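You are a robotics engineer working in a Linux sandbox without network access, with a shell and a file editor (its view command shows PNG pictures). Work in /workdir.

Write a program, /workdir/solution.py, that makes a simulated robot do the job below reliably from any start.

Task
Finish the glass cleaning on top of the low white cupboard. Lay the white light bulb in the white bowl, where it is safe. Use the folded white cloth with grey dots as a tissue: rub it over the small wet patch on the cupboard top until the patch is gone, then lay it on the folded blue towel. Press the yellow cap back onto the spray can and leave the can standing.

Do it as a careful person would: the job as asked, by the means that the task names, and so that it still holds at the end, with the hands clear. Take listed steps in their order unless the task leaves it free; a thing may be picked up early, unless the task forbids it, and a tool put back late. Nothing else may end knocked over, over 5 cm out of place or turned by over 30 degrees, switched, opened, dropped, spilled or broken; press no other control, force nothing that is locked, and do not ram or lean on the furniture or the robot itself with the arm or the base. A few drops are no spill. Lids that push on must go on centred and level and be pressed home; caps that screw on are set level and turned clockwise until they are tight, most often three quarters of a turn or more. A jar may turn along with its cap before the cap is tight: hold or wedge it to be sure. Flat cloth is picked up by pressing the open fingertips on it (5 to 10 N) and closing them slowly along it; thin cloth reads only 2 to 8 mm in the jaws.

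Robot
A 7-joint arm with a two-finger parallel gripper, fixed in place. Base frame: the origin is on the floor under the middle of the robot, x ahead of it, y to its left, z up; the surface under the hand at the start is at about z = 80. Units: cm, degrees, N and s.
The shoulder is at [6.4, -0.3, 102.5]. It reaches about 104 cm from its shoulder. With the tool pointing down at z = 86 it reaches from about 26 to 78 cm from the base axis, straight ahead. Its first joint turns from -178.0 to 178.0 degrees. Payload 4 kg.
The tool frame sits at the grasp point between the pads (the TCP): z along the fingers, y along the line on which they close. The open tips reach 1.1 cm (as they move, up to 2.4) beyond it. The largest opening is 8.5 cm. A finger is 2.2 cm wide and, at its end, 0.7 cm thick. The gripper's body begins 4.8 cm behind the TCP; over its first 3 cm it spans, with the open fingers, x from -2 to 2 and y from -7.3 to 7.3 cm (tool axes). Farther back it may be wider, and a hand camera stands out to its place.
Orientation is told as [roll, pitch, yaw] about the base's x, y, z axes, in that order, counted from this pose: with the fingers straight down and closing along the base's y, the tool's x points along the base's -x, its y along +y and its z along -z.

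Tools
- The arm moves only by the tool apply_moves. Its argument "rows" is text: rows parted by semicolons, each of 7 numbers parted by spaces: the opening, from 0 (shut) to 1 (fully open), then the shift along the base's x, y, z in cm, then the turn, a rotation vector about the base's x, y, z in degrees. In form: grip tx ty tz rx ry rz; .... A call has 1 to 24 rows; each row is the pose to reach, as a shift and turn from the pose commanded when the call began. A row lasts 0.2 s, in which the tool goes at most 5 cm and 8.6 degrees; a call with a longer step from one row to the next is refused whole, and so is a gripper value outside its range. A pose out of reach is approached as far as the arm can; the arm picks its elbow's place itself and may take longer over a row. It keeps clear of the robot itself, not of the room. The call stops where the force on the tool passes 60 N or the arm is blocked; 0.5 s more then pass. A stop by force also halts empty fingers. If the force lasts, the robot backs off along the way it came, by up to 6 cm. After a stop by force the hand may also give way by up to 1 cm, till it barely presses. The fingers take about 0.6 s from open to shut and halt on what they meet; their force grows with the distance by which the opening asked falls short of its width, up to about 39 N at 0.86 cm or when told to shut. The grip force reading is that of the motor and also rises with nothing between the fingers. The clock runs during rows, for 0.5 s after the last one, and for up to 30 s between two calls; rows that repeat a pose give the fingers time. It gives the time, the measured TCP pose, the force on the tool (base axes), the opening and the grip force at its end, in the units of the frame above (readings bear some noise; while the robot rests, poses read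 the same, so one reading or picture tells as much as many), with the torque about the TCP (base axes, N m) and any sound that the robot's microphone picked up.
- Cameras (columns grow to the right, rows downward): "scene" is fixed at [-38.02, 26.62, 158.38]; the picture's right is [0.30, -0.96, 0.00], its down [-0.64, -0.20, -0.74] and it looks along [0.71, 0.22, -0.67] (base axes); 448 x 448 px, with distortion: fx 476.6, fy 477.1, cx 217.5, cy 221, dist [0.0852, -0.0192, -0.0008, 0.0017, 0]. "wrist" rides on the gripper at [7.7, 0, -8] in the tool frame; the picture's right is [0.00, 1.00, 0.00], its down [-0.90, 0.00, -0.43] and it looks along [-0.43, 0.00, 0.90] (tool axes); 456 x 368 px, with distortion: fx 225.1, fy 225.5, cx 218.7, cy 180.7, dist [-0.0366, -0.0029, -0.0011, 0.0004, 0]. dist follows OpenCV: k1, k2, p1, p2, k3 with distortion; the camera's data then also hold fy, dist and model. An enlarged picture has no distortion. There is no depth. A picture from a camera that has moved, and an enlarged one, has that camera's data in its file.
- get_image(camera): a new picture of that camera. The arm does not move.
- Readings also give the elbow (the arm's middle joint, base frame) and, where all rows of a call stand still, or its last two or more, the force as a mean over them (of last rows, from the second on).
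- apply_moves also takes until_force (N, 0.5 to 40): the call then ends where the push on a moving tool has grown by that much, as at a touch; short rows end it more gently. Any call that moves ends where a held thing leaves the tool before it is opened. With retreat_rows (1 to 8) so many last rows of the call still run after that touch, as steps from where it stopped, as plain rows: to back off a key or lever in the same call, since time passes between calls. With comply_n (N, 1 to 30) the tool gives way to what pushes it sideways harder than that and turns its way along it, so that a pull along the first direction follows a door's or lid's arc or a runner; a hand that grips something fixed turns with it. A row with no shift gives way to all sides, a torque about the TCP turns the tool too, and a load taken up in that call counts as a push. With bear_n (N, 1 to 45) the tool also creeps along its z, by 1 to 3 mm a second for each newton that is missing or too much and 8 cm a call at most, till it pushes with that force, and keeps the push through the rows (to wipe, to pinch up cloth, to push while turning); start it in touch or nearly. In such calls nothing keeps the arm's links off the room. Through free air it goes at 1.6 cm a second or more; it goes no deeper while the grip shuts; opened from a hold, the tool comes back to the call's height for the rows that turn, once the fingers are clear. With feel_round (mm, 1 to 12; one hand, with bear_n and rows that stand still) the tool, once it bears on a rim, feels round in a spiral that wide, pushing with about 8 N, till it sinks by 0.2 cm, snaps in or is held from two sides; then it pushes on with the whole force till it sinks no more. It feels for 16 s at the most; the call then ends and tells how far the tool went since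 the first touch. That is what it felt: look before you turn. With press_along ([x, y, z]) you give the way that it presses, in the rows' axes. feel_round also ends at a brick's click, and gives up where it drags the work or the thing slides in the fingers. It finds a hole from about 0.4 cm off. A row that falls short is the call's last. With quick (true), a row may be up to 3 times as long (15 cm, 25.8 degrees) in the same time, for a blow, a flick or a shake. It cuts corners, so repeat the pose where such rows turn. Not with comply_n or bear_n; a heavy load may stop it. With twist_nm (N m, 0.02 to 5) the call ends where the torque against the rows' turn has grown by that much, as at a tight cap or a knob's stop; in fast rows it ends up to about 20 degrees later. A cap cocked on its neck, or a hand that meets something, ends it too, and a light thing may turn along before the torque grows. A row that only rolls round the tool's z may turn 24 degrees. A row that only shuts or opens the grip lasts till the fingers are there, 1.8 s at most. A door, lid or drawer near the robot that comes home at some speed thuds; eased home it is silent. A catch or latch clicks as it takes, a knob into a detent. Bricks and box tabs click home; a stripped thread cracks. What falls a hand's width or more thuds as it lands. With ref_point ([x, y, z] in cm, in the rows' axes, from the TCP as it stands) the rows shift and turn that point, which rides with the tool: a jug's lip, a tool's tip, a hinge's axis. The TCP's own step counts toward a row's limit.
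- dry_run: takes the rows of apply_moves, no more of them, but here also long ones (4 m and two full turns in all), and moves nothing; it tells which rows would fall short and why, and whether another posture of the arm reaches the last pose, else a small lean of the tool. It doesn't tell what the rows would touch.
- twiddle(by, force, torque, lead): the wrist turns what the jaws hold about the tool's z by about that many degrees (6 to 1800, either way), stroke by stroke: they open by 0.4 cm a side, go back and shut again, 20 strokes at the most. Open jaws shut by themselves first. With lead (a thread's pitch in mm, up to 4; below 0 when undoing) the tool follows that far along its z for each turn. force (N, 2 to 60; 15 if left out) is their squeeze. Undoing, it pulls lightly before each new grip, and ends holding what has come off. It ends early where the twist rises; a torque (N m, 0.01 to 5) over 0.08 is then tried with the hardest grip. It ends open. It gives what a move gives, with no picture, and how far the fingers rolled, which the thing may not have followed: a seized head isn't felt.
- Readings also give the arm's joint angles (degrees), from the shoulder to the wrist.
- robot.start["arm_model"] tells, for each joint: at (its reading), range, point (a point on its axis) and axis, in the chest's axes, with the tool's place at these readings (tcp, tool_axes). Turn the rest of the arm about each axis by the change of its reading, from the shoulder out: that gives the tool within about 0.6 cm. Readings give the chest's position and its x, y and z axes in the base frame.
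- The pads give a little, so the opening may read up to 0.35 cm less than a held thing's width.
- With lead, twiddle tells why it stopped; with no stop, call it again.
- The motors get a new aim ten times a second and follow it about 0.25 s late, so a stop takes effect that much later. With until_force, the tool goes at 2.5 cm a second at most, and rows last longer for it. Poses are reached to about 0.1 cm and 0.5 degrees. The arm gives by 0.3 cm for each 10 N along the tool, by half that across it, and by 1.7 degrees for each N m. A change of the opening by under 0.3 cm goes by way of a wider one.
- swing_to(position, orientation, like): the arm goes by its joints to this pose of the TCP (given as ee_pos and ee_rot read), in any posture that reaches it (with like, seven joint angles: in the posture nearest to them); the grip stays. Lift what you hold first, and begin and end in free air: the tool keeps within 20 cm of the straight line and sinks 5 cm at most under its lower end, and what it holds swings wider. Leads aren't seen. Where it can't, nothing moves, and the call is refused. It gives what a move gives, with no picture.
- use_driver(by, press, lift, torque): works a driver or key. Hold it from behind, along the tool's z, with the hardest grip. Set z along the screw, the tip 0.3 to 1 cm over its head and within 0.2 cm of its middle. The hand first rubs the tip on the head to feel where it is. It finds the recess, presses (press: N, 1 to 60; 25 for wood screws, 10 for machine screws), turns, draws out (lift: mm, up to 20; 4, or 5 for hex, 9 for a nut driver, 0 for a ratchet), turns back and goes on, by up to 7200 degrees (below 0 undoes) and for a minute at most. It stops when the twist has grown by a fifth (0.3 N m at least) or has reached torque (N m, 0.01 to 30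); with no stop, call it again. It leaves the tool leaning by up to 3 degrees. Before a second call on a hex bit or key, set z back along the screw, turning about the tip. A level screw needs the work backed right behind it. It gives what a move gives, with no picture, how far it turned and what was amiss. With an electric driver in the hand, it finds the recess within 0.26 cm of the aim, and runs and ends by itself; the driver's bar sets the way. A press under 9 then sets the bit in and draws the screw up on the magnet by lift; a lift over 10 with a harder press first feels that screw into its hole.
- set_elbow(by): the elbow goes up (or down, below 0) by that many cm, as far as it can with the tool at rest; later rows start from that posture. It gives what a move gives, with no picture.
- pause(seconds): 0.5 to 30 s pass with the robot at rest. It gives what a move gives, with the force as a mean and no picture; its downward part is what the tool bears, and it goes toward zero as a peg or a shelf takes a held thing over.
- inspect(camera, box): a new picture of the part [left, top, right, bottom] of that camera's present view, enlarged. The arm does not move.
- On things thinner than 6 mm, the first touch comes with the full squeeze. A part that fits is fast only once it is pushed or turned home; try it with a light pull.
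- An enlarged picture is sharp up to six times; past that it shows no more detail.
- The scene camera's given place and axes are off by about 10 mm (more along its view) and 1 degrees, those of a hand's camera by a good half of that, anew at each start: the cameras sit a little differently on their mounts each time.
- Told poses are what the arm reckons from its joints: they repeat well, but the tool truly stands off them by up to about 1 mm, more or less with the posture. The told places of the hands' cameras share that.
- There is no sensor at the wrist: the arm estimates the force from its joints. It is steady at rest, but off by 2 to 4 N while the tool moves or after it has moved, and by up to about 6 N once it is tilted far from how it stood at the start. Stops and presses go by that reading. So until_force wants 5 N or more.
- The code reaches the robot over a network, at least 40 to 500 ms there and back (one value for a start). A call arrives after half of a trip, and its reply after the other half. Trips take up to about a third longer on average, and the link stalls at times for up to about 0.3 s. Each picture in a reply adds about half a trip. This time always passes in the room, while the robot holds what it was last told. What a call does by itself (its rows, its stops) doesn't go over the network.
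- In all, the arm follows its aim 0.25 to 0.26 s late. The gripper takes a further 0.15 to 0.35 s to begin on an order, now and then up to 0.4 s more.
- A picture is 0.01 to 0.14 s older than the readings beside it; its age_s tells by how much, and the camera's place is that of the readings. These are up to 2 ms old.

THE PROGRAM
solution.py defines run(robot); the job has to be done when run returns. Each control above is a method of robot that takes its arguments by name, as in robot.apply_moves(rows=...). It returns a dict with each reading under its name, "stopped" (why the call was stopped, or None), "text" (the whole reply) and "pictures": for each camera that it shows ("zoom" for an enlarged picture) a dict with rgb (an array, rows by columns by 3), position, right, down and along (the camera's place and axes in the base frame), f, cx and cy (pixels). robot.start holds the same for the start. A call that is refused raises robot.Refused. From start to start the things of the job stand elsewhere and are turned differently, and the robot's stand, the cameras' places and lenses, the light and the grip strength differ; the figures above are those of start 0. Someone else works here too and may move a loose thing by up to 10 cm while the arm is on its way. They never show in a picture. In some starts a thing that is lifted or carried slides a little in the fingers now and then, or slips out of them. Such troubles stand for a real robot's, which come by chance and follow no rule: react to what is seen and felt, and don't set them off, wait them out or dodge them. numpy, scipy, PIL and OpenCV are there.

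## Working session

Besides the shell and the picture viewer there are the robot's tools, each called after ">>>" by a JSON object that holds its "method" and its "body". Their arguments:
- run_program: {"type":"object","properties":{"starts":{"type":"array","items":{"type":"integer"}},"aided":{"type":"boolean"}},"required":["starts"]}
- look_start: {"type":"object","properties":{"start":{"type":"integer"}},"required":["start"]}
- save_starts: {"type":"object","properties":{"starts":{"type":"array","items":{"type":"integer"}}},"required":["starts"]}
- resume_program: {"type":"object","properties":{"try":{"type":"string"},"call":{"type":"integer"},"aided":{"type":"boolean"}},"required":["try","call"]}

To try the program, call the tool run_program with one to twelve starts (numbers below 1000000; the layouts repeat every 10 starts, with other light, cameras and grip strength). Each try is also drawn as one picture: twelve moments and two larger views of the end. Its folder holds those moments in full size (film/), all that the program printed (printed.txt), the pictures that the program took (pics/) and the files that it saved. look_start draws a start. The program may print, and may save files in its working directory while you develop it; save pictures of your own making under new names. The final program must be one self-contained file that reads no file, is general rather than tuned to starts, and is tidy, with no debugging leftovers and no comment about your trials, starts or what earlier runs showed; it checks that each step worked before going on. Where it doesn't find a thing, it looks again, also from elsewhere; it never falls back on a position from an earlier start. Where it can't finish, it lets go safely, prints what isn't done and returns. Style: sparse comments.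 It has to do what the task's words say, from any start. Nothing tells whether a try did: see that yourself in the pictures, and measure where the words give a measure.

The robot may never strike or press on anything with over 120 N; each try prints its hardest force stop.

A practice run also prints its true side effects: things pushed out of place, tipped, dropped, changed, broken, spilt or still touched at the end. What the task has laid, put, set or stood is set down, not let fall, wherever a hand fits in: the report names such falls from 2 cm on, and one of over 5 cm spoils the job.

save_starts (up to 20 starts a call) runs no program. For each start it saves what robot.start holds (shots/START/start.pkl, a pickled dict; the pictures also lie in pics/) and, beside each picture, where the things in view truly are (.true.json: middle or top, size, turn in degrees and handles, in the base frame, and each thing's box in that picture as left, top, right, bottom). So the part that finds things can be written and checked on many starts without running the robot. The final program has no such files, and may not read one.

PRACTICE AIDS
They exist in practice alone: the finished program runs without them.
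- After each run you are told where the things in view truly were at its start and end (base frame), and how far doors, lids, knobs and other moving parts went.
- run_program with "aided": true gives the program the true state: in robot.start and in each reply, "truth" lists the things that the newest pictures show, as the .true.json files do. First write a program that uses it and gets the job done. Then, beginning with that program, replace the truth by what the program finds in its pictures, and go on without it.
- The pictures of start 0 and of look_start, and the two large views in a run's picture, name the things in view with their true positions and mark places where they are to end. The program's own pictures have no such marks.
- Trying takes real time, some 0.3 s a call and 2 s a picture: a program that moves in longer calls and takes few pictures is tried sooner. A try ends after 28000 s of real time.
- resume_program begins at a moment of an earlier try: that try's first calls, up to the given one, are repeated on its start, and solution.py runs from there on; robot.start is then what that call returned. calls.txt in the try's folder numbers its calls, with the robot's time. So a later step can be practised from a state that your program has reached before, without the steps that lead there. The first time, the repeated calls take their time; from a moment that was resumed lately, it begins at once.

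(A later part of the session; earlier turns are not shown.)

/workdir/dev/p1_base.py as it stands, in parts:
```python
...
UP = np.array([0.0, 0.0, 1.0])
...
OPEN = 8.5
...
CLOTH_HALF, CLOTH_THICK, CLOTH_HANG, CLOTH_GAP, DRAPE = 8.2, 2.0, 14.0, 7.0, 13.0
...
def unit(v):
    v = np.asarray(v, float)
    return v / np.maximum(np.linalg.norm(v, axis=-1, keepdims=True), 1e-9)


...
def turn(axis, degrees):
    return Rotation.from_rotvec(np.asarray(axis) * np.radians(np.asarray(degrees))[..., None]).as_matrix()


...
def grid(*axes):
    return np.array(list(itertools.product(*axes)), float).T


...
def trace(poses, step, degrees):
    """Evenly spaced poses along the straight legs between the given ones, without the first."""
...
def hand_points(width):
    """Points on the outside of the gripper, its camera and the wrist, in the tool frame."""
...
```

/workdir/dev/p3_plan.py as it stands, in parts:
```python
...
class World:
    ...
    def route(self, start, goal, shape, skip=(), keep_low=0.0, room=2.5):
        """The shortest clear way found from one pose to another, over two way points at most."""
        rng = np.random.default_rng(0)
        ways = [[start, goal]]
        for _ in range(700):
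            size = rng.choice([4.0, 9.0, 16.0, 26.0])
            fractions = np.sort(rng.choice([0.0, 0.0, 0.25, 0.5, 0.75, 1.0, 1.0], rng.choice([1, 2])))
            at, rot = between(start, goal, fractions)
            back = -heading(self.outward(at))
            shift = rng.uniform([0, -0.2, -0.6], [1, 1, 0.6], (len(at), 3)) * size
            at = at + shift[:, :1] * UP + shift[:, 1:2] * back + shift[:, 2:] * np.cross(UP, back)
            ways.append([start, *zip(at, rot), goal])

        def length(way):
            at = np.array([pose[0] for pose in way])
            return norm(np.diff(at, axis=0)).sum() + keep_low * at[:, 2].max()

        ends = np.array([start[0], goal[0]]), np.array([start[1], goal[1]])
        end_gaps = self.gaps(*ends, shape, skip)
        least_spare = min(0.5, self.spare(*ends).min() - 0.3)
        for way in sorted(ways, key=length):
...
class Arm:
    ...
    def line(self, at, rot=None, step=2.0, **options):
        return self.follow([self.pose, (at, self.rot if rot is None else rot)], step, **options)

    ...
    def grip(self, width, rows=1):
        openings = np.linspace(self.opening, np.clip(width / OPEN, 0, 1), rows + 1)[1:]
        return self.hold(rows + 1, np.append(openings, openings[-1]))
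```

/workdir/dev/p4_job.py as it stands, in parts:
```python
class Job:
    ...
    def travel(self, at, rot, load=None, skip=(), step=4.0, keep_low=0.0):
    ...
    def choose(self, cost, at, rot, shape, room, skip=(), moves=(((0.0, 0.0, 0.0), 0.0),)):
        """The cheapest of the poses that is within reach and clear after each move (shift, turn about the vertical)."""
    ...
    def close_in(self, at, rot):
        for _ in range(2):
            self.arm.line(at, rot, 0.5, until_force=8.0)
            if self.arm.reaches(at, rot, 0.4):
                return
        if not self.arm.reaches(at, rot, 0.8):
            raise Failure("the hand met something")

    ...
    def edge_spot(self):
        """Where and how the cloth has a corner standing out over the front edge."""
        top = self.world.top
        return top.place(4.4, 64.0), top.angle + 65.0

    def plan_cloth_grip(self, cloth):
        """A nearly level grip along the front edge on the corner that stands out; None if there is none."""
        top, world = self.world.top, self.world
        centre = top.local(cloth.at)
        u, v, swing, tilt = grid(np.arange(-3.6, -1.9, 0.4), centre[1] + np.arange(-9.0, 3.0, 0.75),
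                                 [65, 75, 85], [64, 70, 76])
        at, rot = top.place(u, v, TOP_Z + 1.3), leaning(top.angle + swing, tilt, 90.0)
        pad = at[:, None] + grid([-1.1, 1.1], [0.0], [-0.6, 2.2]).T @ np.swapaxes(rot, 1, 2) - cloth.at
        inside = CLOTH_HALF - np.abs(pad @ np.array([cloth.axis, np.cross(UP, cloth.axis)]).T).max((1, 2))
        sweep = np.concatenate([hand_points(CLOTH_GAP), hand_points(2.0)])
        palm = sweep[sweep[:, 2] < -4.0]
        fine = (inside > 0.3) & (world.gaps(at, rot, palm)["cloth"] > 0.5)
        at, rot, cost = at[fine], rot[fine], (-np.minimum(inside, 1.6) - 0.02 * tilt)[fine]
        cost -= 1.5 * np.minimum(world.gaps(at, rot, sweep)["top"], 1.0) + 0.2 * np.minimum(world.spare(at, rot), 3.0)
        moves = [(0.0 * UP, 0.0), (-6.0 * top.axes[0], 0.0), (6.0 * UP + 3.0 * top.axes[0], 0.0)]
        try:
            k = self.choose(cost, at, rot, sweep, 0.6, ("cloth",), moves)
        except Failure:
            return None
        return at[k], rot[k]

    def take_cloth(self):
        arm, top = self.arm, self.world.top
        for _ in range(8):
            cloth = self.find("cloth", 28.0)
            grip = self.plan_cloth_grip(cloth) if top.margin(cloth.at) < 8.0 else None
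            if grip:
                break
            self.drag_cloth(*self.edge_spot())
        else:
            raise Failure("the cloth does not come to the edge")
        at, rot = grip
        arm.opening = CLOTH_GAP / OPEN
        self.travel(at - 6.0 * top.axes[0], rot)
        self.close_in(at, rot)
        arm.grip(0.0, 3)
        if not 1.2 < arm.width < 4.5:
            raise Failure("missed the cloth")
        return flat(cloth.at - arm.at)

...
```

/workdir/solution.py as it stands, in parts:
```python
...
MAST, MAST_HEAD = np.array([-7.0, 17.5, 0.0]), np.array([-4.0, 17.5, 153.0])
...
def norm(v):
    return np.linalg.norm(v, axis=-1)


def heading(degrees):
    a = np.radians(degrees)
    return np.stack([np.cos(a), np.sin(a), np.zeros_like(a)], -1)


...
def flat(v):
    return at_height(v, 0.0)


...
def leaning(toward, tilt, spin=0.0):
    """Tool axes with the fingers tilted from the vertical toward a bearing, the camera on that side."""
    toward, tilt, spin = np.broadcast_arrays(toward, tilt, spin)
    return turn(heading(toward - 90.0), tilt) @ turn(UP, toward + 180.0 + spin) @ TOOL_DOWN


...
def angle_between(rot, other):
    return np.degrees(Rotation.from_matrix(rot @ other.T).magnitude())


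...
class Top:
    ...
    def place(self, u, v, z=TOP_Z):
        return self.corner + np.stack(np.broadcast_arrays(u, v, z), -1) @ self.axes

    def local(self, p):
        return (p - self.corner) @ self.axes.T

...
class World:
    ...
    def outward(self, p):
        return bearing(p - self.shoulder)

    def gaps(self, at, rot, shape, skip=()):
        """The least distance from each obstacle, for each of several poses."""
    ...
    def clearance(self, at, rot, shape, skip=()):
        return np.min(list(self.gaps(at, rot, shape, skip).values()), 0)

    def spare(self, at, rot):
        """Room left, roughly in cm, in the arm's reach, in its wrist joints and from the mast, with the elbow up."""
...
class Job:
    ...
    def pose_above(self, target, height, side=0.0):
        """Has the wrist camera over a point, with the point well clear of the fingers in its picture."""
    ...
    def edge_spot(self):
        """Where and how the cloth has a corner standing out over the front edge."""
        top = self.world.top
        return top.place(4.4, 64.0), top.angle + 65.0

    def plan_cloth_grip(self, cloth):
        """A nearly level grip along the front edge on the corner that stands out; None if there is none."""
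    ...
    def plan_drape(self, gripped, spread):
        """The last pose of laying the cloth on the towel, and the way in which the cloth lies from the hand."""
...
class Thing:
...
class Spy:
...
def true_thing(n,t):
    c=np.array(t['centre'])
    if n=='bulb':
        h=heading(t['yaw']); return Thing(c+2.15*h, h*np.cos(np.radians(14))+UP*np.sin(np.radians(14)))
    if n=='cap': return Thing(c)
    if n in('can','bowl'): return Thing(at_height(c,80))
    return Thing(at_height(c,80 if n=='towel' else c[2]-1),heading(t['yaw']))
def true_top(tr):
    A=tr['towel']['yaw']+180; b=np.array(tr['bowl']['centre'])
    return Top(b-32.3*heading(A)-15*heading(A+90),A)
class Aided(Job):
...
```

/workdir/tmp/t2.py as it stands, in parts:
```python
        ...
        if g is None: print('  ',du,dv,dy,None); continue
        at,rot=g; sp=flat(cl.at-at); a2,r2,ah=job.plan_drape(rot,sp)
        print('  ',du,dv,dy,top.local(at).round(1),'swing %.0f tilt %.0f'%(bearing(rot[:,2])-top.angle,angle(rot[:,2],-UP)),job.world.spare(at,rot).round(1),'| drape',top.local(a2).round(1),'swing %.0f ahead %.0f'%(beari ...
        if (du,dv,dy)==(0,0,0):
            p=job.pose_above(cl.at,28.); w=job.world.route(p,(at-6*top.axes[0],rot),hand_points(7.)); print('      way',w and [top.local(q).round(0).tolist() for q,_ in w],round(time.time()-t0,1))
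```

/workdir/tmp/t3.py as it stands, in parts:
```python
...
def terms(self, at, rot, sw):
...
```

```bash
cd /workdir && cat tmp/t3.py tmp/calls.py tmp/ml.py tmp/rect.py build_aided.sh; nproc; free -g
```

```text
import pickle,json,time
exec(open('solution.py').read())
from types import SimpleNamespace as NS
np.set_printoptions(linewidth=220,suppress=True)
def terms(self, at, rot, sw):
    fingers = rot[..., 2]
    wrist = at - self.hand * fingers
    length, along = norm(wrist - self.shoulder), unit(wrist - self.shoulder)
    lift = unit(UP - along * along[..., 2:])
    lift = lift*np.cos(np.radians(sw))+np.cross(along,lift)*np.sin(np.radians(sw))
    cosine = np.clip((self.forearm ** 2 + length ** 2 - self.upper_arm ** 2) / (2 * self.forearm * length), -1, 1)
    forearm = along * cosine[..., None] - lift * np.sqrt(1 - cosine ** 2)[..., None]
    elbow, hinge = wrist - self.forearm * forearm, unit(np.cross(fingers, forearm))
    twist, bend, roll = angle(hinge, np.cross(along, lift)), angle(forearm, fingers), angle(hinge, rot[..., 1])
    links = np.array([a + part * (b - a) for a, b in ((self.shoulder, elbow), (elbow, wrist), (wrist, at)) for part in (0.25, 0.5, 0.75, 1.0)])
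    return dict(len=length,col=norm(flat(wrist-self.shoulder)),mast=norm(flat(links-MAST)).min(0),bend=bend,roll=roll,twist=twist,ez=elbow[...,2])
for s in (0,1,3,4,9):
    st=pickle.load(open(f'shots/{s}/start.pkl','rb')); st['truth']=json.load(open(f'shots/{s}/pics/000_scene.true.json'))['things']
    r=Spy(NS(start=st,Refused=Exception)); job=Aided(r); job.world.top=top=true_top(r.tr)
    print('layout',s,'shoulder',top.local(job.world.shoulder).round(1))
    for v in (58,66):
      for sw,tilt in ((60,82),(75,82),(75,70),(85,70),(60,65)):
        rot=leaning(top.angle+sw,tilt,90.); at=top.place(-3.0,v,81.3)
        print('  v',v,'swing',sw,'tilt',tilt,' | '.join(' '.join(f'{k} {float(x):.0f}' for k,x in terms(job.world,at,rot,f).items() if f==0 or k in('bend','twist','roll','ez')) for f in (0,30,60)))
import sys,pickle,numpy as np
D=pickle.load(open(f'/workdir/runs/{sys.argv[1]}/log.pkl','rb')); a,b=int(sys.argv[2]),int(sys.argv[3]); things=sys.argv[4:]
skip=('stopped', 'text', 'clock', 'ee_pos', 'ee_rot', 'wrist_force', 'moment', 'gripper_width', 'grip_force', 'joint angles', 'elbow', 'chest position', 'chest axes', 'truth', 'pictures', 'arm_model',"joints allow a turn about the tool's z of",'mean force')
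for c in D['calls']:
    if a<=c['n']<=b:
        r=c['r']; kw=dict(c['kw']); rows=kw.pop('rows','').split(';')
        t=' '.join(f"{n}:{c['tr'][n]['centre']},{c['tr'][n]['yaw']:.0f},{c['tr'][n]['tilt']}" for n in things if n in c['tr'])
        if 'ee_pos' not in r: print(c['n'],c['name'],t); continue
        print(c['n'],r['clock'],len(rows),[round(float(x),1) for x in rows[-1].split()],kw or '',r['ee_pos'],'F',r['wrist_force'],'w',r['gripper_width'],r['grip_force'],'' if things else ('q',[round(x) for x in r['joint angles']]),(r['stopped'] or '')[:45],{k:str(v)[:150] for k,v in r.items() if k not in skip and not k.startswith('stopped')} or '',t)
import sys,pickle,numpy as np,cv2
sys.path.insert(0,'/workdir/tmp')
from mont import mont
# usage: ml.py out cols run:idx,idx ...
out=sys.argv[1]; cols=int(sys.argv[2]); ims=[]
for a in sys.argv[3:]:
    run,_,idx=a.partition(':')
    L=pickle.load(open(f'/workdir/runs/{run}/log.pkl','rb'))['log']
    sel=range(len(L)) if not idx else [j for i in idx.split(',') for j in ([int(i)] if i.lstrip('-').isdigit() else [k for k,l in enumerate(L) if l['tag']==i])]
    for i in sel:
        im=np.ascontiguousarray(L[i]['pic']['rgb'][:,:,::-1])
        im=np.clip(im*1.35,0,255).astype(np.uint8)
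        cv2.putText(im,f"{run.split('start')[-1]}:{i} {L[i]['tag']}",(5,16),0,0.5,(0,0,255),1)
        ims.append(im)
cv2.imwrite(out,mont(ims,cols))
import sys,pickle,numpy as np,cv2
sys.path.insert(0,'/workdir/dev'); sys.path.insert(0,'/workdir/tmp')
from core0 import *
from mont import mont
def rect(pic,z,ang,u0,u1,v0,v1,s=8):
    U=heading(ang); V=heading(ang+90)
    vv,uu=np.meshgrid(np.arange(v1,v0,-1/s),np.arange(u1,u0,-1/s))
    P=uu[...,None]*U+vv[...,None]*V+[0,0,z]
    m=project(pic,P).astype(np.float32)
    im=cv2.remap(pic['rgb'][:,:,::-1].copy(),m[...,0],m[...,1],cv2.INTER_CUBIC)
    im=np.clip(im*1.4,0,255).astype(np.uint8)
    for u in range(int(u0),int(u1),10): cv2.line(im,(0,int((u1-u)*s)),(12,int((u1-u)*s)),(0,0,255)); cv2.putText(im,str(u),(14,int((u1-u)*s)+4),0,0.4,(0,0,255))
    for v in range(int(v0),int(v1),10): cv2.line(im,(int((v1-v)*s),0),(int((v1-v)*s),12),(0,0,255)); cv2.putText(im,str(v),(int((v1-v)*s)-8,24),0,0.4,(0,0,255))
    return im
if __name__=='__main__':
    ims=[]
    for run,ang in (('003_start0',45),('003_start9',0)):
        L=pickle.load(open(f'runs/{run}/log.pkl','rb'))['log']
        for i in (0,2): ims.append(rect(L[i]['pic'],80,ang,20,90,-40,70))
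    cv2.imwrite('tmp/a.png',mont(ims,2))
cat dev/p1_base.py dev/p3_plan.py dev/p4_job.py dev/aided.py dev/aided_job.py > solution.py
2
               total        used        free      shared  buff/cache   available
Mem:               3           0           3           0           0           3
Swap:              0           0           0
```

View /workdir/start0/pics/000_scene.png

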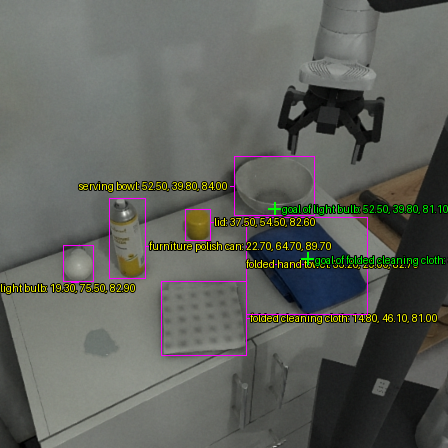

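```bash
cd /workdir && sh build_aided.sh && cat > tmp/t4.py <<'E'
import pickle,json,time
exec(open('solution.py').read())
src=open('tmp/t3.py').read(); exec(src[src.index('from types'):src.index('for s in (0,1,3,4,9)')])
for s in (0,1,3,4,9):
    st=pickle.load(open(f'shots/{s}/start.pkl','rb')); st['truth']=json.load(open(f'shots/{s}/pics/000_scene.true.json'))['things']
    r=Spy(NS(start=st,Refused=Exception)); job=Aided(r); job.world.top=top=true_top(r.tr)
    print('layout',s,'shoulder',top.local(job.world.shoulder).round(1),'mast',top.local(MAST).round(1), st['arm_model']['range'] if s==0 else '')
    for u,v in ((-2.4,55),(-2.4,61),(-8.4,61),(-2.4,67),(-8.4,67),(-2.4,73)):
      for sw,tilt in ((85,70),(70,70)):
        rot=leaning(top.angle+sw,tilt,90.); at=top.place(u,v,81.3)
        print('  uv',u,v,'swing',sw,'tilt',tilt,' | '.join(' '.join(f'{k} {float(x):.0f}' for k,x in terms(job.world,at,rot,f).items()) for f in (0,)), job.world.spare(at,rot).round(1))
E
python3 tmp/t4.py
```

```text
layout 0 shoulder [-28.6  19.2 102.5] mast [-25.5  41.3   0. ] [[-175.0, 175.0], [-126.0, 126.0], [-175.0, 175.0], [2.0, 145.0], [-175.0, 175.0], [-117.0, 117.0], [-175.0, 175.0]]
  uv -2.4 55 swing 85 tilt 70 len 27 col 25 mast 20 bend 81 roll 66 twist 117 ez 120 0.3
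  uv -2.4 55 swing 70 tilt 70 len 21 col 18 mast 17 bend 104 roll 61 twist 139 ez 114 -5.3
  uv -2.4 61 swing 85 tilt 70 len 29 col 27 mast 18 bend 82 roll 74 twist 128 ez 122 2.4
  uv -2.4 61 swing 70 tilt 70 len 24 col 22 mast 15 bend 100 roll 75 twist 153 ez 118 -2.3
  uv -8.4 61 swing 85 tilt 70 len 24 col 22 mast 15 bend 93 roll 66 twist 135 ez 118 -2.2
  uv -8.4 61 swing 70 tilt 70 len 21 col 18 mast 10 bend 115 roll 78 twist 164 ez 113 -5.8
  uv -2.4 67 swing 85 tilt 70 len 32 col 30 mast 16 bend 79 roll 81 twist 136 ez 123 3.5
  uv -2.4 67 swing 70 tilt 70 len 28 col 26 mast 11 bend 91 roll 83 twist 163 ez 121 -3.2
  uv -8.4 67 swing 85 tilt 70 len 28 col 26 mast 13 bend 88 roll 76 twist 144 ez 121 1.4
  uv -8.4 67 swing 70 tilt 70 len 25 col 23 mast 7 bend 100 roll 87 twist 174 ez 119 -5.9
  uv -2.4 73 swing 85 tilt 70 len 36 col 34 mast 13 bend 73 roll 87 twist 142 ez 123 1.9
  uv -2.4 73 swing 70 tilt 70 len 33 col 31 mast 9 bend 80 roll 88 twist 169 ez 123 -4.7
layout 1 shoulder [-33.8  19.2 102.5] mast [-30.6  41.3   0. ] 
  uv -2.4 55 swing 85 tilt 70 len 31 col 30 mast 21 bend 75 roll 77 twist 112 ez 122 5.0
  uv -2.4 55 swing 70 tilt 70 len 25 col 23 mast 19 bend 91 roll 68 twist 135 ez 119 -1.2
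  uv -2.4 61 swing 85 tilt 70 len 33 col 32 mast 19 bend 75 roll 81 twist 122 ez 123 6.8
  uv -2.4 61 swing 70 tilt 70 len 28 col 26 mast 17 bend 89 roll 77 twist 147 ez 121 0.9
  uv -8.4 61 swing 85 tilt 70 len 28 col 26 mast 18 bend 83 roll 72 twist 129 ez 121 1.7
  uv -8.4 61 swing 70 tilt 70 len 24 col 21 mast 14 bend 102 roll 75 twist 154 ez 118 -2.9
  uv -2.4 67 swing 85 tilt 70 len 36 col 34 mast 17 bend 72 roll 87 twist 129 ez 123 5.2
  uv -2.4 67 swing 70 tilt 70 len 31 col 30 mast 14 bend 82 roll 84 twist 155 ez 122 -1.3
  uv -8.4 67 swing 85 tilt 70 len 31 col 30 mast 15 bend 80 roll 80 twist 137 ez 122 3.2
  uv -8.4 67 swing 70 tilt 70 len 28 col 26 mast 11 bend 92 roll 83 twist 164 ez 121 -3.5
  uv -2.4 73 swing 85 tilt 70 len 39 col 38 mast 15 bend 68 roll 92 twist 135 ez 123 3.7
  uv -2.4 73 swing 70 tilt 70 len 36 col 34 mast 12 bend 74 roll 88 twist 162 ez 123 -2.9
layout 3 shoulder [-33.8  14.2 102.5] mast [-30.6  36.3   0. ] 
  uv -2.4 55 swing 85 tilt 70 len 33 col 31 mast 19 bend 75 roll 81 twist 120 ez 123 6.5
  uv -2.4 55 swing 70 tilt 70 len 28 col 25 mast 18 bend 89 roll 76 twist 145 ez 121 1.0
  uv -2.4 61 swing 85 tilt 70 len 36 col 34 mast 18 bend 73 roll 86 twist 128 ez 123 5.5
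  uv -2.4 61 swing 70 tilt 70 len 31 col 29 mast 14 bend 83 roll 83 twist 154 ez 122 -1.0
  uv -8.4 61 swing 85 tilt 70 len 31 col 29 mast 16 bend 80 roll 79 twist 136 ez 122 3.6
  uv -8.4 61 swing 70 tilt 70 len 27 col 25 mast 11 bend 94 roll 82 twist 163 ez 120 -3.2
  uv -2.4 67 swing 85 tilt 70 len 39 col 37 mast 15 bend 69 roll 91 twist 134 ez 123 4.0
  uv -2.4 67 swing 70 tilt 70 len 35 col 33 mast 12 bend 76 roll 88 twist 161 ez 123 -2.6
  uv -8.4 67 swing 85 tilt 70 len 35 col 33 mast 13 bend 75 roll 86 twist 142 ez 123 1.9
  uv -8.4 67 swing 70 tilt 70 len 32 col 30 mast 9 bend 83 roll 87 twist 169 ez 123 -4.8
  uv -2.4 73 swing 85 tilt 70 len 43 col 42 mast 13 bend 63 roll 96 twist 138 ez 123 2.9
  uv -2.4 73 swing 70 tilt 70 len 40 col 38 mast 10 bend 67 roll 91 twist 165 ez 123 -3.9
layout 4 shoulder [-26.6  18.6 102.5] mast [-40.   36.5   0. ] 
  uv -2.4 55 swing 85 tilt 70 len 25 col 23 mast 27 bend 84 roll 63 twist 120 ez 119 -1.3
  uv -2.4 55 swing 70 tilt 70 len 20 col 17 mast 25 bend 110 roll 60 twist 142 ez 112 -6.6
  uv -2.4 61 swing 85 tilt 70 len 28 col 25 mast 25 bend 85 roll 71 twist 131 ez 121 1.1
  uv -2.4 61 swing 70 tilt 70 len 23 col 21 mast 23 bend 104 roll 76 twist 157 ez 117 -3.2
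  uv -8.4 61 swing 85 tilt 70 len 23 col 21 mast 24 bend 97 roll 65 twist 138 ez 117 -3.3
  uv -8.4 61 swing 70 tilt 70 len 20 col 17 mast 20 bend 118 roll 82 twist 171 ez 113 -6.4
  uv -2.4 67 swing 85 tilt 70 len 31 col 29 mast 23 bend 81 roll 80 twist 139 ez 122 2.7
  uv -2.4 67 swing 70 tilt 70 len 28 col 25 mast 21 bend 93 roll 84 twist 167 ez 121 -4.2
  uv -8.4 67 swing 85 tilt 70 len 27 col 25 mast 22 bend 91 roll 77 twist 148 ez 120 0.4
  uv -8.4 67 swing 70 tilt 70 len 25 col 23 mast 19 bend 101 roll 89 twist 179 ez 119 -7.2
  uv -2.4 73 swing 85 tilt 70 len 35 col 33 mast 22 bend 75 roll 86 twist 146 ez 123 1.1
  uv -2.4 73 swing 70 tilt 70 len 32 col 31 mast 20 bend 82 roll 88 twist 173 ez 123 -5.6
layout 9 shoulder [-31.5  23.8 102.5] mast [-45.   41.5   0. ] 
  uv -2.4 55 swing 85 tilt 70 len 29 col 27 mast 28 bend 75 roll 69 twist 106 ez 121 2.2
  uv -2.4 55 swing 70 tilt 70 len 22 col 20 mast 28 bend 93 roll 57 twist 127 ez 116 -4.2
  uv -2.4 61 swing 85 tilt 70 len 30 col 28 mast 27 bend 77 roll 73 twist 117 ez 122 3.3
  uv -2.4 61 swing 70 tilt 70 len 24 col 22 mast 26 bend 96 roll 68 twist 140 ez 118 -2.4
  uv -8.4 61 swing 85 tilt 70 len 25 col 22 mast 27 bend 86 roll 62 twist 123 ez 119 -1.9
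  uv -8.4 61 swing 70 tilt 70 len 20 col 16 mast 25 bend 114 roll 62 twist 146 ez 111 -6.9
  uv -2.4 67 swing 85 tilt 70 len 32 col 30 mast 25 bend 77 roll 79 twist 126 ez 123 5.5
  uv -2.4 67 swing 70 tilt 70 len 27 col 25 mast 24 bend 92 roll 78 twist 152 ez 120 -0.4
  uv -8.4 67 swing 85 tilt 70 len 27 col 25 mast 25 bend 86 roll 71 twist 134 ez 121 0.7
  uv -8.4 67 swing 70 tilt 70 len 23 col 21 mast 22 bend 105 roll 78 twist 161 ez 117 -3.3
  uv -2.4 73 swing 85 tilt 70 len 35 col 33 mast 24 bend 74 roll 86 twist 134 ez 123 4.1
  uv -2.4 73 swing 70 tilt 70 len 31 col 29 mast 22 bend 84 roll 85 twist 160 ez 122 -2.5
```

```bash
cd /workdir && python3 - <<'E'
import re
p=open('dev/p4_job.py').read()
p=p.replace("return top.place(4.4, 64.0), top.angle + 65.0","return top.place(4.2, 67.0), top.angle + 65.0")
p=p.replace("[65, 75, 85], [64, 70, 76])","[75, 82, 89], [64, 70, 76])")
p=p.replace("""        moves = [(0.0 * UP, 0.0), (-6.0 * top.axes[0], 0.0), (6.0 * UP + 3.0 * top.axes[0], 0.0)]
        try:
            k = self.choose(cost, at, rot, sweep, 0.6, ("cloth",), moves)
        except Failure:
            return None
        return at[k], rot[k]
""","""        inward = top.axes[0]
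        moves = [(10.0 * UP - 5.0 * inward, 24.0), (-7.5 * inward, 15.0), (0.0 * UP, 0.0)]
        try:
            k = self.choose(cost, at, rot, sweep, 0.6, ("cloth",), moves)
        except Failure:
            return None
        return [(at[k] + shift, turn(UP, by) @ rot[k]) for shift, by in moves]
""")
p=p.replace("""        at, rot = grip
        arm.opening = CLOTH_GAP / OPEN
        self.travel(at - 6.0 * top.axes[0], rot)
        self.close_in(at, rot)
""","""        arm.opening = CLOTH_GAP / OPEN
        self.travel(*grip[0])
        arm.line(*grip[1])
        self.close_in(*grip[2])
""")
open('dev/p4_job.py','w').write(p)
p=open('dev/p3_plan.py').read()
p=p.replace("""            shift = rng.uniform([0, -0.2, -0.6], [1, 1, 0.6], (len(at), 3)) * size
            at = at + shift[:, :1] * UP + shift[:, 1:2] * back + shift[:, 2:] * np.cross(UP, back)
            ways.append([start, *zip(at, rot), goal])
""","""            shift = rng.uniform([0, -0.8, -0.6], [1, 1, 0.6], (len(at), 3)) * size
            at = at + shift[:, :1] * UP + shift[:, 1:2] * back + shift[:, 2:] * np.cross(UP, back)
            ways.append([start, *zip(at, rot), goal])
""")
open('dev/p3_plan.py','w').write(p)
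t=open('tmp/t2.py').read()
t=t.replace("at,rot=g;","at,rot=g[-1];").replace("(at-6*top.axes[0],rot),hand_points(7.))","g[0],hand_points(7.))")
t+="""            inward=unit(sp); hanging = grid([-2, 4, 10], [-9, -4, 0, 4, 9], [0, -7, -CLOTH_HANG]).T; load = hanging @ np.array([inward, np.cross(UP, inward), UP]) @ rot
            up=at+16*UP+7*top.axes[0]; print('      lift spare',job.world.spare(*trace([(at,rot),(at+5*UP+inward,rot),(up,rot)],2.,5.)).round(1), job.world.spare(*trace(g,2.,5.)).round(1))
            w=job.world.route((up,rot),(a2+DRAPE*UP+7*ah,r2),np.concatenate([load,hand_points(2.)]),('cloth',),1.0); print('      carry',w and [top.local(q).round(0).tolist() for q,_ in w],round(time.time()-t0,1))
"""
open('tmp/t2.py','w').write(t)
E
sh build_aided.sh; python3 tmp/t2.py
```

```text
layout 0
   0 0 0 [-2.4 64.  81.3] swing 82 tilt 76 3.5 | drape [ 3.8 20.4 89.1] swing 62 ahead 4 5.2 0.6
      way None 1.1
      lift spare [3.1 2.7 2.5 2.8 3.1 3.6 4.1 4.7 5.5 6.3] [6.3 5.6 4.9 4.4 4.  3.7 3.6 3.5 3.5 3.5]
      carry [[5.0, 64.0, 97.0], [7.0, 30.0, 104.0], [11.0, 21.0, 102.0]] 1.5
   1 0 0 [-2.4 64.  81.3] swing 82 tilt 76 3.5 | drape [ 2.8 20.8 89.1] swing 62 ahead 2 4.4 0.4
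   2 0 0 [-2.4 63.2 81.3] swing 82 tilt 70 2.4 | drape [ 1.9 18.8 89.1] swing 72 ahead 14 9.0 0.4
   -1 0 0 [-2.8 64.  81.3] swing 82 tilt 76 3.2 | drape [ 4.4 20.2 89.1] swing 62 ahead 7 5.7 0.5
   0 -4 0 [-2.4 60.  81.3] swing 82 tilt 76 1.7 | drape [ 3.8 20.4 89.1] swing 62 ahead 4 5.2 0.4
   0 4 0 [-2.4 68.  81.3] swing 82 tilt 76 2.4 | drape [ 3.8 20.4 89.1] swing 62 ahead 4 5.2 0.4
   0 0 -20 [-2.8 64.8 81.3] swing 82 tilt 76 3.5 | drape [ 3.7 21.3 89.1] swing 62 ahead -2 4.5 0.4
   0 0 20 [-2.4 62.5 81.3] swing 82 tilt 76 2.8 | drape [ 3.3 19.  89.1] swing 62 ahead 14 6.1 0.5
   0 0 -35 None
   0 0 40 None
layout 1
   0 0 0 [-2.4 64.  81.3] swing 82 tilt 76 5.3 | drape [ 3.7 20.4 89.1] swing 62 ahead 4 8.5 0.4
      way None 1.1
      lift spare [5.3 5.4 5.5 5.9 6.2 6.6 7.  7.5 8.  8.4] [9.3 9.1 8.9 8.6 8.1 7.7 7.5 7.2 6.3 5.3]
      carry [[5.0, 64.0, 97.0], [4.0, 41.0, 102.0], [11.0, 21.0, 102.0]] 1.5
   1 0 0 [-2.4 64.  81.3] swing 82 tilt 76 5.3 | drape [ 2.8 20.7 89.1] swing 62 ahead 2 7.6 0.4
   2 0 0 [-2.4 63.2 81.3] swing 82 tilt 70 5.1 | drape [ 1.6 20.4 89.1] swing 62 ahead 4 6.4 0.3
   -1 0 0 [-3.6 64.  81.3] swing 82 tilt 76 5.0 | drape [ 3.5 20.4 89.1] swing 62 ahead 4 8.3 0.3
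   0 -4 0 [-2.8 60.  81.3] swing 75 tilt 76 2.9 | drape [ 3.3 20.5 89.1] swing 55 ahead 3 4.7 0.3
   0 4 0 [-2.4 68.  81.3] swing 82 tilt 76 3.9 | drape [ 3.7 20.4 89.1] swing 62 ahead 4 8.5 0.3
   0 0 -20 [-2.8 65.5 81.3] swing 75 tilt 76 1.7 | drape [ 3.8 20.7 89.1] swing 65 ahead 2 8.6 0.3
   0 0 20 [-2.4 61.  81.3] swing 82 tilt 76 6.2 | drape [ 2.2 19.  89.1] swing 52 ahead 12 3.6 0.3
   0 0 -35 None
   0 0 40 None
layout 3
   0 0 0 [-2.4 64.  81.3] swing 82 tilt 76 3.6 | drape [ 3.8 20.4 89.1] swing 62 ahead 4 5.1 0.3
      way None 0.8
      lift spare [3.7 3.8 3.9 4.3 4.7 5.1 5.6 6.1 6.6 7.1] [7.7 7.6 7.5 7.3 7.1 6.9 6.5 5.6 4.6 3.6]
      carry [[5.0, 64.0, 97.0], [4.0, 41.0, 102.0], [11.0, 21.0, 102.0]] 1.2
   1 0 0 [-2.4 64.  81.3] swing 82 tilt 76 3.6 | drape [ 2.8 20.8 89.1] swing 62 ahead 2 4.2 0.4
   2 0 0 [-2.4 63.2 81.3] swing 82 tilt 70 3.6 | drape [ 1.9 18.8 89.1] swing 72 ahead 14 8.9 0.3
   -1 0 0 [-3.6 64.  81.3] swing 82 tilt 76 3.3 | drape [ 3.6 20.5 89.1] swing 62 ahead 4 4.9 0.3
   0 -4 0 [-2.4 60.  81.3] swing 82 tilt 76 4.9 | drape [ 3.8 20.4 89.1] swing 62 ahead 4 5.1 0.3
   0 4 0 [-2.4 68.  81.3] swing 82 tilt 76 2.5 | drape [ 3.8 20.4 89.1] swing 62 ahead 4 5.1 0.3
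   0 0 -20 [-2.8 64.8 81.3] swing 82 tilt 76 3.3 | drape [ 3.7 21.3 89.1] swing 62 ahead -2 4.5 0.3
   0 0 20 [-2.4 61.  81.3] swing 82 tilt 76 4.6 | drape [ 2.8 17.6 89.1] swing 62 ahead 22 6.2 0.3
   0 0 -35 None
   0 0 40 None
layout 4
   0 0 0 [-2.4 64.  81.3] swing -278 tilt 76 2.3 | drape [ 4.  19.2 89.1] swing -288 ahead -346 8.5 0.4
      way None 0.9
      lift spare [1.9 1.5 1.3 1.4 1.7 2.2 2.7 3.3 4.  4.8] [4.9 4.1 3.5 3.1 2.7 2.5 2.4 2.3 2.3 2.3]
      carry [[5.0, 64.0, 97.0], [7.0, 45.0, 102.0], [11.0, 21.0, 102.0]] 1.1
   1 0 0 [-2.4 64.  81.3] swing -278 tilt 76 2.3 | drape [ 3.  19.4 89.1] swing -288 ahead -348 8.5 0.4
   2 0 0 [-2.4 63.2 81.3] swing -278 tilt 70 1.2 | drape [ 1.9 18.8 89.1] swing -288 ahead -346 7.3 0.4
   -1 0 0 [-3.6 64.  81.3] swing -271 tilt 76 4.0 | drape [ 3.6 20.5 89.1] swing -291 ahead -356 6.6 0.6
   0 -4 0 [-2.8 60.  81.3] swing -271 tilt 70 1.9 | drape [ 3.4 20.6 89.1] swing -291 ahead -357 5.5 0.5
   0 4 0 [-2.4 68.  81.3] swing -278 tilt 76 1.6 | drape [ 4.  19.2 89.1] swing -288 ahead -346 8.5 0.5
   0 0 -20 [-2.8 64.8 81.3] swing -278 tilt 76 2.5 | drape [ 3.7 20.  89.1] swing -288 ahead -352 8.4 0.5
   0 0 20 [-2.4 62.5 81.3] swing -278 tilt 76 1.6 | drape [ 3.3 19.  89.1] swing -298 ahead -346 4.6 0.5
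   0 0 -35 None
   0 0 40 None
layout 9
   0 0 0 [-2.4 64.  81.3] swing -278 tilt 76 3.8 | drape [ 3.8 20.4 89.1] swing -298 ahead -356 8.4 0.5
      way None 1.2
      lift spare [3.4 3.1 2.9 3.2 3.7 4.2 4.8 5.5 6.3 7.2] [7.1 6.3 5.5 4.9 4.4 4.1 4.  3.9 3.8 3.8]
      carry [[5.0, 64.0, 97.0], [4.0, 42.0, 102.0], [11.0, 21.0, 102.0]] 1.6
   1 0 0 [-2.4 64.  81.3] swing -278 tilt 76 3.8 | drape [ 2.8 20.8 89.1] swing -298 ahead -358 8.5 0.5
   2 0 0 [-2.4 63.2 81.3] swing -278 tilt 70 2.8 | drape [ 1.6 20.4 89.1] swing -298 ahead -356 8.6 0.4
   -1 0 0 [-3.2 64.  81.3] swing -278 tilt 76 3.2 | drape [ 4.  21.6 89.1] swing -308 ahead -365 5.0 0.4
   0 -4 0 [-2.4 60.  81.3] swing -278 tilt 76 2.7 | drape [ 3.8 20.4 89.1] swing -298 ahead -356 8.4 0.4
   0 4 0 [-2.4 68.  81.3] swing -278 tilt 76 4.9 | drape [ 3.8 20.4 89.1] swing -298 ahead -356 8.4 0.3
   0 0 -20 [-2.8 65.5 81.3] swing -285 tilt 76 1.6 | drape [ 3.8 20.7 89.1] swing -295 ahead -358 8.1 0.3
   0 0 20 [-2.4 61.  81.3] swing -278 tilt 76 2.9 | drape [ 2.3 19.1 89.1] swing -308 ahead -348 6.2 0.3
   0 0 -35 None
   0 0 40 None
```

```bash
cd /workdir && cat > tmp/t4.py <<'E'
import pickle,json,time
exec(open('solution.py').read())
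src=open('tmp/t3.py').read(); exec(src[src.index('from types'):src.index('for s in (0,1,3,4,9)')])
for s in (0,4):
    st=pickle.load(open(f'shots/{s}/start.pkl','rb')); st['truth']=json.load(open(f'shots/{s}/pics/000_scene.true.json'))['things']
    r=Spy(NS(start=st,Refused=Exception)); job=Aided(r); job.world.top=top=true_top(r.tr)
    for n,t in r.tr.items(): job.things[n]=true_thing(n,t)
    job.things['bulb']=Thing(job.things['bowl'].at+3*UP,heading(0.))
    c,yaw=job.edge_spot(); cl=job.things['cloth']=Thing(c,heading(yaw))
    g=job.plan_cloth_grip(cl); p=job.pose_above(cl.at,28.)
    print('camera side',(g[0][1][:,0]@top.axes.T).round(2),'look',(p[1][:,0]@top.axes.T).round(2),angle_between(p[1],g[0][1]))
    at,rot=trace([p,g[0]],4.,12.)
    for a,R in zip(at,rot):
        print('  ',top.local(a).round(0),' '.join(f'{k} {float(x):.0f}' for k,x in terms(job.world,a,R,0).items()), job.world.spare(a,R).round(1),{k:round(float(v[0]),1) for k,v in job.world.gaps(a[None],R[None],hand_points(7.)).items() if v[0]<6})
E
python3 tmp/t4.py
```

```text
camera side [-0.96 -0.28  0.  ] look [0.23 0.91 0.34] 122.88044080987454
   [ 1. 59. 97.] len 44 col 37 mast 13 bend 33 roll 52 twist 20 ez 143 0.9 {}
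   [ 0. 60. 97.] len 40 col 34 mast 13 bend 23 roll 75 twist 34 ez 143 0.9 {}
   [-1. 60. 96.] len 36 col 32 mast 13 bend 17 roll 117 twist 66 ez 143 1.0 {}
   [-1. 61. 95.] len 33 col 30 mast 14 bend 21 roll 165 twist 103 ez 143 -3.8 {}
   [-2. 61. 95.] len 31 col 28 mast 14 bend 31 roll 165 twist 120 ez 142 -3.8 {}
   [-3. 62. 94.] len 29 col 27 mast 15 bend 43 roll 146 twist 125 ez 141 0.9 {}
   [-4. 62. 94.] len 28 col 27 mast 16 bend 53 roll 132 twist 124 ez 139 1.5 {}
   [-5. 63. 93.] len 28 col 28 mast 17 bend 62 roll 119 twist 120 ez 137 1.7 {}
   [-6. 63. 92.] len 29 col 29 mast 17 bend 68 roll 109 twist 115 ez 135 2.8 {'cloth': 5.7}
   [-7. 64. 92.] len 31 col 31 mast 18 bend 72 roll 100 twist 108 ez 132 4.8 {'cloth': 5.0}
   [-7. 64. 91.] len 34 col 34 mast 18 bend 75 roll 93 twist 102 ez 130 7.2 {'cloth': 4.0}
camera side [-0.96 -0.28  0.  ] look [0.5  0.79 0.34] 135.95610911757234
   [-1. 60. 97.] len 42 col 35 mast 21 bend 28 roll 6 twist 3 ez 143 4.5 {}
   [-2. 61. 97.] len 38 col 32 mast 21 bend 16 roll 12 twist 5 ez 144 1.4 {}
   [-2. 61. 96.] len 34 col 29 mast 21 bend 3 roll 26 twist 0 ez 144 -1.8 {}
   [-3. 61. 96.] len 31 col 27 mast 21 bend 11 roll 160 twist 163 ez 144 -3.3 {}
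   [-3. 62. 95.] len 28 col 25 mast 21 bend 26 roll 151 twist 160 ez 143 -2.6 {}
   [-4. 62. 95.] len 26 col 24 mast 22 bend 40 roll 142 twist 155 ez 142 -1.3 {}
   [-4. 62. 94.] len 24 col 23 mast 22 bend 54 roll 132 twist 149 ez 140 -2.2 {}
   [-5. 63. 93.] len 24 col 24 mast 22 bend 64 roll 121 twist 141 ez 138 -2.4 {}
   [-6. 63. 93.] len 25 col 25 mast 23 bend 71 roll 111 twist 132 ez 135 -1.5 {}
   [-6. 63. 92.] len 27 col 27 mast 24 bend 74 roll 102 twist 122 ez 133 0.3 {'cloth': 5.5}
   [-7. 64. 92.] len 29 col 29 mast 24 bend 75 roll 96 twist 113 ez 132 2.8 {'cloth': 4.9}
   [-7. 64. 91.] len 32 col 32 mast 24 bend 76 roll 91 twist 105 ez 130 5.8 {'cloth': 4.0}
```

```bash
cd /workdir && cat > tmp/kin.py <<'E'
def make_fk(st):
    m=st['arm_model']; P=np.array(m['point'])+st['chest position']; A=np.array(m['axis']); q0=np.array(m['at']); tcp=np.array(m['tcp'])+st['chest position']; R0=np.array(m['tool_axes']).T
    def fk(q):
        R=np.eye(3); t=np.zeros(3); pts=[]
        for p,a,d in zip(P,A,np.array(q)-q0):
            pts.append(R@p+t)
            Rj=turn(unit(a),d); t=t+R@(p-Rj@p); R=R@Rj
        return R@tcp+t,R@R0,np.array(pts)
    return fk
def ik(fk,at,rot,like,w=0.02):
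    f=lambda q:np.concatenate([fk(q)[0]-at,Rotation.from_matrix(fk(q)[1]@rot.T).as_rotvec(degrees=True),[(q[2]-like[2])*w]])
    return least_squares(f,np.array(like,float)).x
E
cat > tmp/t4.py <<'E'
import pickle,json,time
exec(open('solution.py').read()); exec(open('tmp/kin.py').read())
src=open('tmp/t3.py').read(); exec(src[src.index('from types'):src.index('for s in (0,1,3,4,9)')])
for s in (0,1,3,4,9):
    st=pickle.load(open(f'shots/{s}/start.pkl','rb')); st['truth']=json.load(open(f'shots/{s}/pics/000_scene.true.json'))['things']
    r=Spy(NS(start=st,Refused=Exception)); job=Aided(r); job.world.top=top=true_top(r.tr); fk=make_fk(st)
    if s==0: print(fk(st['joint angles'])[:2])
    for n,t in r.tr.items(): job.things[n]=true_thing(n,t)
    job.things['bulb']=Thing(job.things['bowl'].at+3*UP,heading(0.))
    c,yaw=job.edge_spot(); cl=job.things['cloth']=Thing(c,heading(yaw))
    g=job.plan_cloth_grip(cl); p=job.pose_above(cl.at,28.)
    q0=ik(fk,*p,[job.world.outward(p[0]),0,0,100,0,40,0]); print('layout',s,'look',q0.round(), 'outward',job.world.outward(g[0][0]).round())
    hi=(g[0][0]+8*UP,g[0][1]); q=[job.world.outward(p[0])-50,30,0,130,70,-70,-80]
    a2,r2,ah=job.plan_drape(g[-1][1],flat(cl.at-g[-1][0]))
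    for name,pose in zip(('high','entry','stand','grip','lift','predrape','drape'),[hi]+g+[(g[-1][0]+16*UP+7*top.axes[0],g[-1][1]),(a2+DRAPE*UP+7*ah,r2),(a2,r2)]):
        q=ik(fk,*pose,np.array(q)*[1,1,0,1,1,1,1]); print('   ',name,q.round(),norm(fk(q)[0]-pose[0]).round(2),'elbow',top.local(fk(q)[2][3]).round())
        if name=='high':
            path=[fk(q0+f*(q-q0)) for f in np.linspace(0,1,7)]
            print('      swing',[top.local(x[0]).round().tolist() for x in path], job.world.clearance(np.array([x[0] for x in path]),np.array([x[1] for x in path]),hand_points(7.)).round(1))
E
python3 tmp/t4.py
```

```text
(array([ 24.55506307,  28.55027173, 116.68506664]), array([[-0.99999846, -0.00168875, -0.00060333],
       [-0.00168914,  0.99999857,  0.00050903],
       [ 0.00060235,  0.00050999, -0.99999979]]))
layout 0 look [ 90.  18.   0. 102. -14.  44.  39.] outward 110.0
    high [ 72.  35.  -0. 128.  83. -73.  73.] 0.0 elbow [ -7.  30. 137.]
      swing [[2.0, 59.0, 98.0], [12.0, 57.0, 96.0], [18.0, 57.0, 96.0], [19.0, 60.0, 96.0], [14.0, 64.0, 96.0], [4.0, 66.0, 97.0], [-7.0, 64.0, 99.0]] [14.   9.   4.7  7.2  9.7  9.9 11.8]
    entry [ 72.  49.   0. 128.  79. -75.  87.] 0.0 elbow [ -0.  34. 130.]
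    stand [ 78.  69.   0. 135.  61. -87. 111.] 0.0 elbow [  5.  40. 118.]
    grip [ 78.  69.   0. 135.  47. -92. 108.] 0.0 elbow [  5.  41. 118.]
    lift [ 71.  38.   0. 130.  59. -69.  79.] 0.0 elbow [ -5.  31. 136.]
    predrape [  0.  32.  -0. 123. 111. -84.  66.] 0.0 elbow [-13.   3. 138.]
    drape [-10.  53.  -0. 131. 116. -75.  93.] 0.0 elbow [-10.  -8. 128.]
layout 1 look [ 87.  22.   0.  96. -14.  45.  38.] outward 105.0
    high [ 69.  38.  -0. 119.  88. -74.  66.] 0.0 elbow [-10.  30. 136.]
      swing [[2.0, 59.0, 98.0], [12.0, 56.0, 96.0], [19.0, 57.0, 97.0], [20.0, 60.0, 98.0], [15.0, 64.0, 98.0], [5.0, 66.0, 98.0], [-7.0, 64.0, 99.0]] [14.  10.5  7.3  8.9 11.3 10.8 11.8]
    entry [ 69.  50.  -0. 119.  85. -75.  79.] 0.0 elbow [ -4.  32. 130.]
    stand [ 72.  66.   0. 127.  67. -81. 103.] 0.0 elbow [  1.  37. 119.]
    grip [ 73.  67.  -0. 128.  52. -85. 102.] 0.0 elbow [  1.  37. 119.]
    lift [ 68.  40.  -0. 121.  65. -67.  73.] 0.0 elbow [ -9.  30. 135.]
    predrape [  5.  35.  -0. 115. 107. -84.  61.] 0.0 elbow [-16.   4. 137.]
    drape [ -3.  53.   0. 125. 111. -77.  87.] 0.0 elbow [-12.  -5. 128.]
layout 3 look [99. 24. -0. 92. -0. 44.  1.] outward 107.0
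    high [ 75.  39.  -0. 115.  83. -71.  64.] 0.0 elbow [-11.  28. 135.]
      swing [[-1.0, 60.0, 98.0], [9.0, 61.0, 97.0], [14.0, 62.0, 98.0], [14.0, 65.0, 98.0], [10.0, 67.0, 98.0], [2.0, 67.0, 98.0], [-7.0, 64.0, 99.0]] [14.  12.3 12.1 12.  11.5 11.  11.8]
    entry [ 75.  50.   0. 115.  79. -73.  76.] 0.0 elbow [ -5.  31. 129.]
    stand [ 80.  66.   0. 123.  60. -80.  97.] 0.0 elbow [ -2.  36. 120.]
    grip [ 81.  66.  -0. 123.  45. -82.  96.] 0.0 elbow [ -2.  37. 120.]
    lift [ 75.  41.  -0. 117.  59. -64.  71.] 0.0 elbow [ -9.  28. 134.]
    predrape [ 11.  33.  -0. 121. 101. -80.  64.] 0.0 elbow [-15.   2. 138.]
    drape [  3.  53.  -0. 131. 103. -75.  94.] 0.0 elbow [ -9.  -8. 128.]
layout 4 look [ 57.  15.  -0. 105.  -1.  39.   1.] outward 67.0
    high [ 30.  35.  -0. 130.  80. -73.  74.] 0.0 elbow [ -6.  30. 137.]
      swing [[-0.0, 60.0, 98.0], [8.0, 61.0, 97.0], [13.0, 62.0, 96.0], [13.0, 64.0, 96.0], [9.0, 66.0, 96.0], [1.0, 66.0, 96.0], [-7.0, 64.0, 99.0]] [14.  11.7 10.6  9.8  9.2  9.7 11.8]
    entry [ 30.  49.  -0. 130.  76. -76.  89.] 0.0 elbow [  1.  34. 130.]
    stand [ 36.  70.  -0. 136.  58. -89. 112.] 0.0 elbow [  5.  42. 117.]
    grip [ 37.  70.   0. 137.  44. -95. 109.] 0.0 elbow [  5.  42. 117.]
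    lift [ 29.  38.  -0. 132.  56. -70.  81.] 0.0 elbow [ -4.  31. 136.]
    predrape [-43.  34.  -0. 117. 119. -89.  64.] 0.0 elbow [-10.   2. 137.]
    drape [-53.  53.   0. 123. 125. -78.  87.] 0.0 elbow [ -7.  -8. 128.]
layout 9 look [ 49.  14.  -0. 107.  -1.  39.   1.] outward 59.0
    high [ 19.  36.  -0. 125.  92. -76.  71.] 0.0 elbow [ -8.  31. 137.]
      swing [[-1.0, 60.0, 98.0], [9.0, 60.0, 97.0], [14.0, 62.0, 98.0], [15.0, 64.0, 97.0], [10.0, 66.0, 97.0], [2.0, 67.0, 97.0], [-7.0, 64.0, 99.0]] [14.  12.2 10.9 11.2 10.2 10.1 11.8]
    entry [ 19.  49.   0. 126.  89. -76.  84.] 0.0 elbow [ -2.  34. 130.]
    stand [ 21.  68.   0. 133.  72. -82. 111.] 0.0 elbow [  5.  38. 118.]
    grip [ 22.  68.  -0. 133.  58. -87. 109.] 0.0 elbow [  5.  38. 118.]
    lift [ 17.  39.  -0. 127.  69. -70.  76.] 0.0 elbow [ -7.  31. 135.]
    predrape [-46.  36.  -0. 112. 112. -87.  60.] 0.0 elbow [-15.   6. 136.]
    drape [-54.  53.  -0. 121. 118. -79.  84.] 0.0 elbow [-13.  -4. 128.]
```

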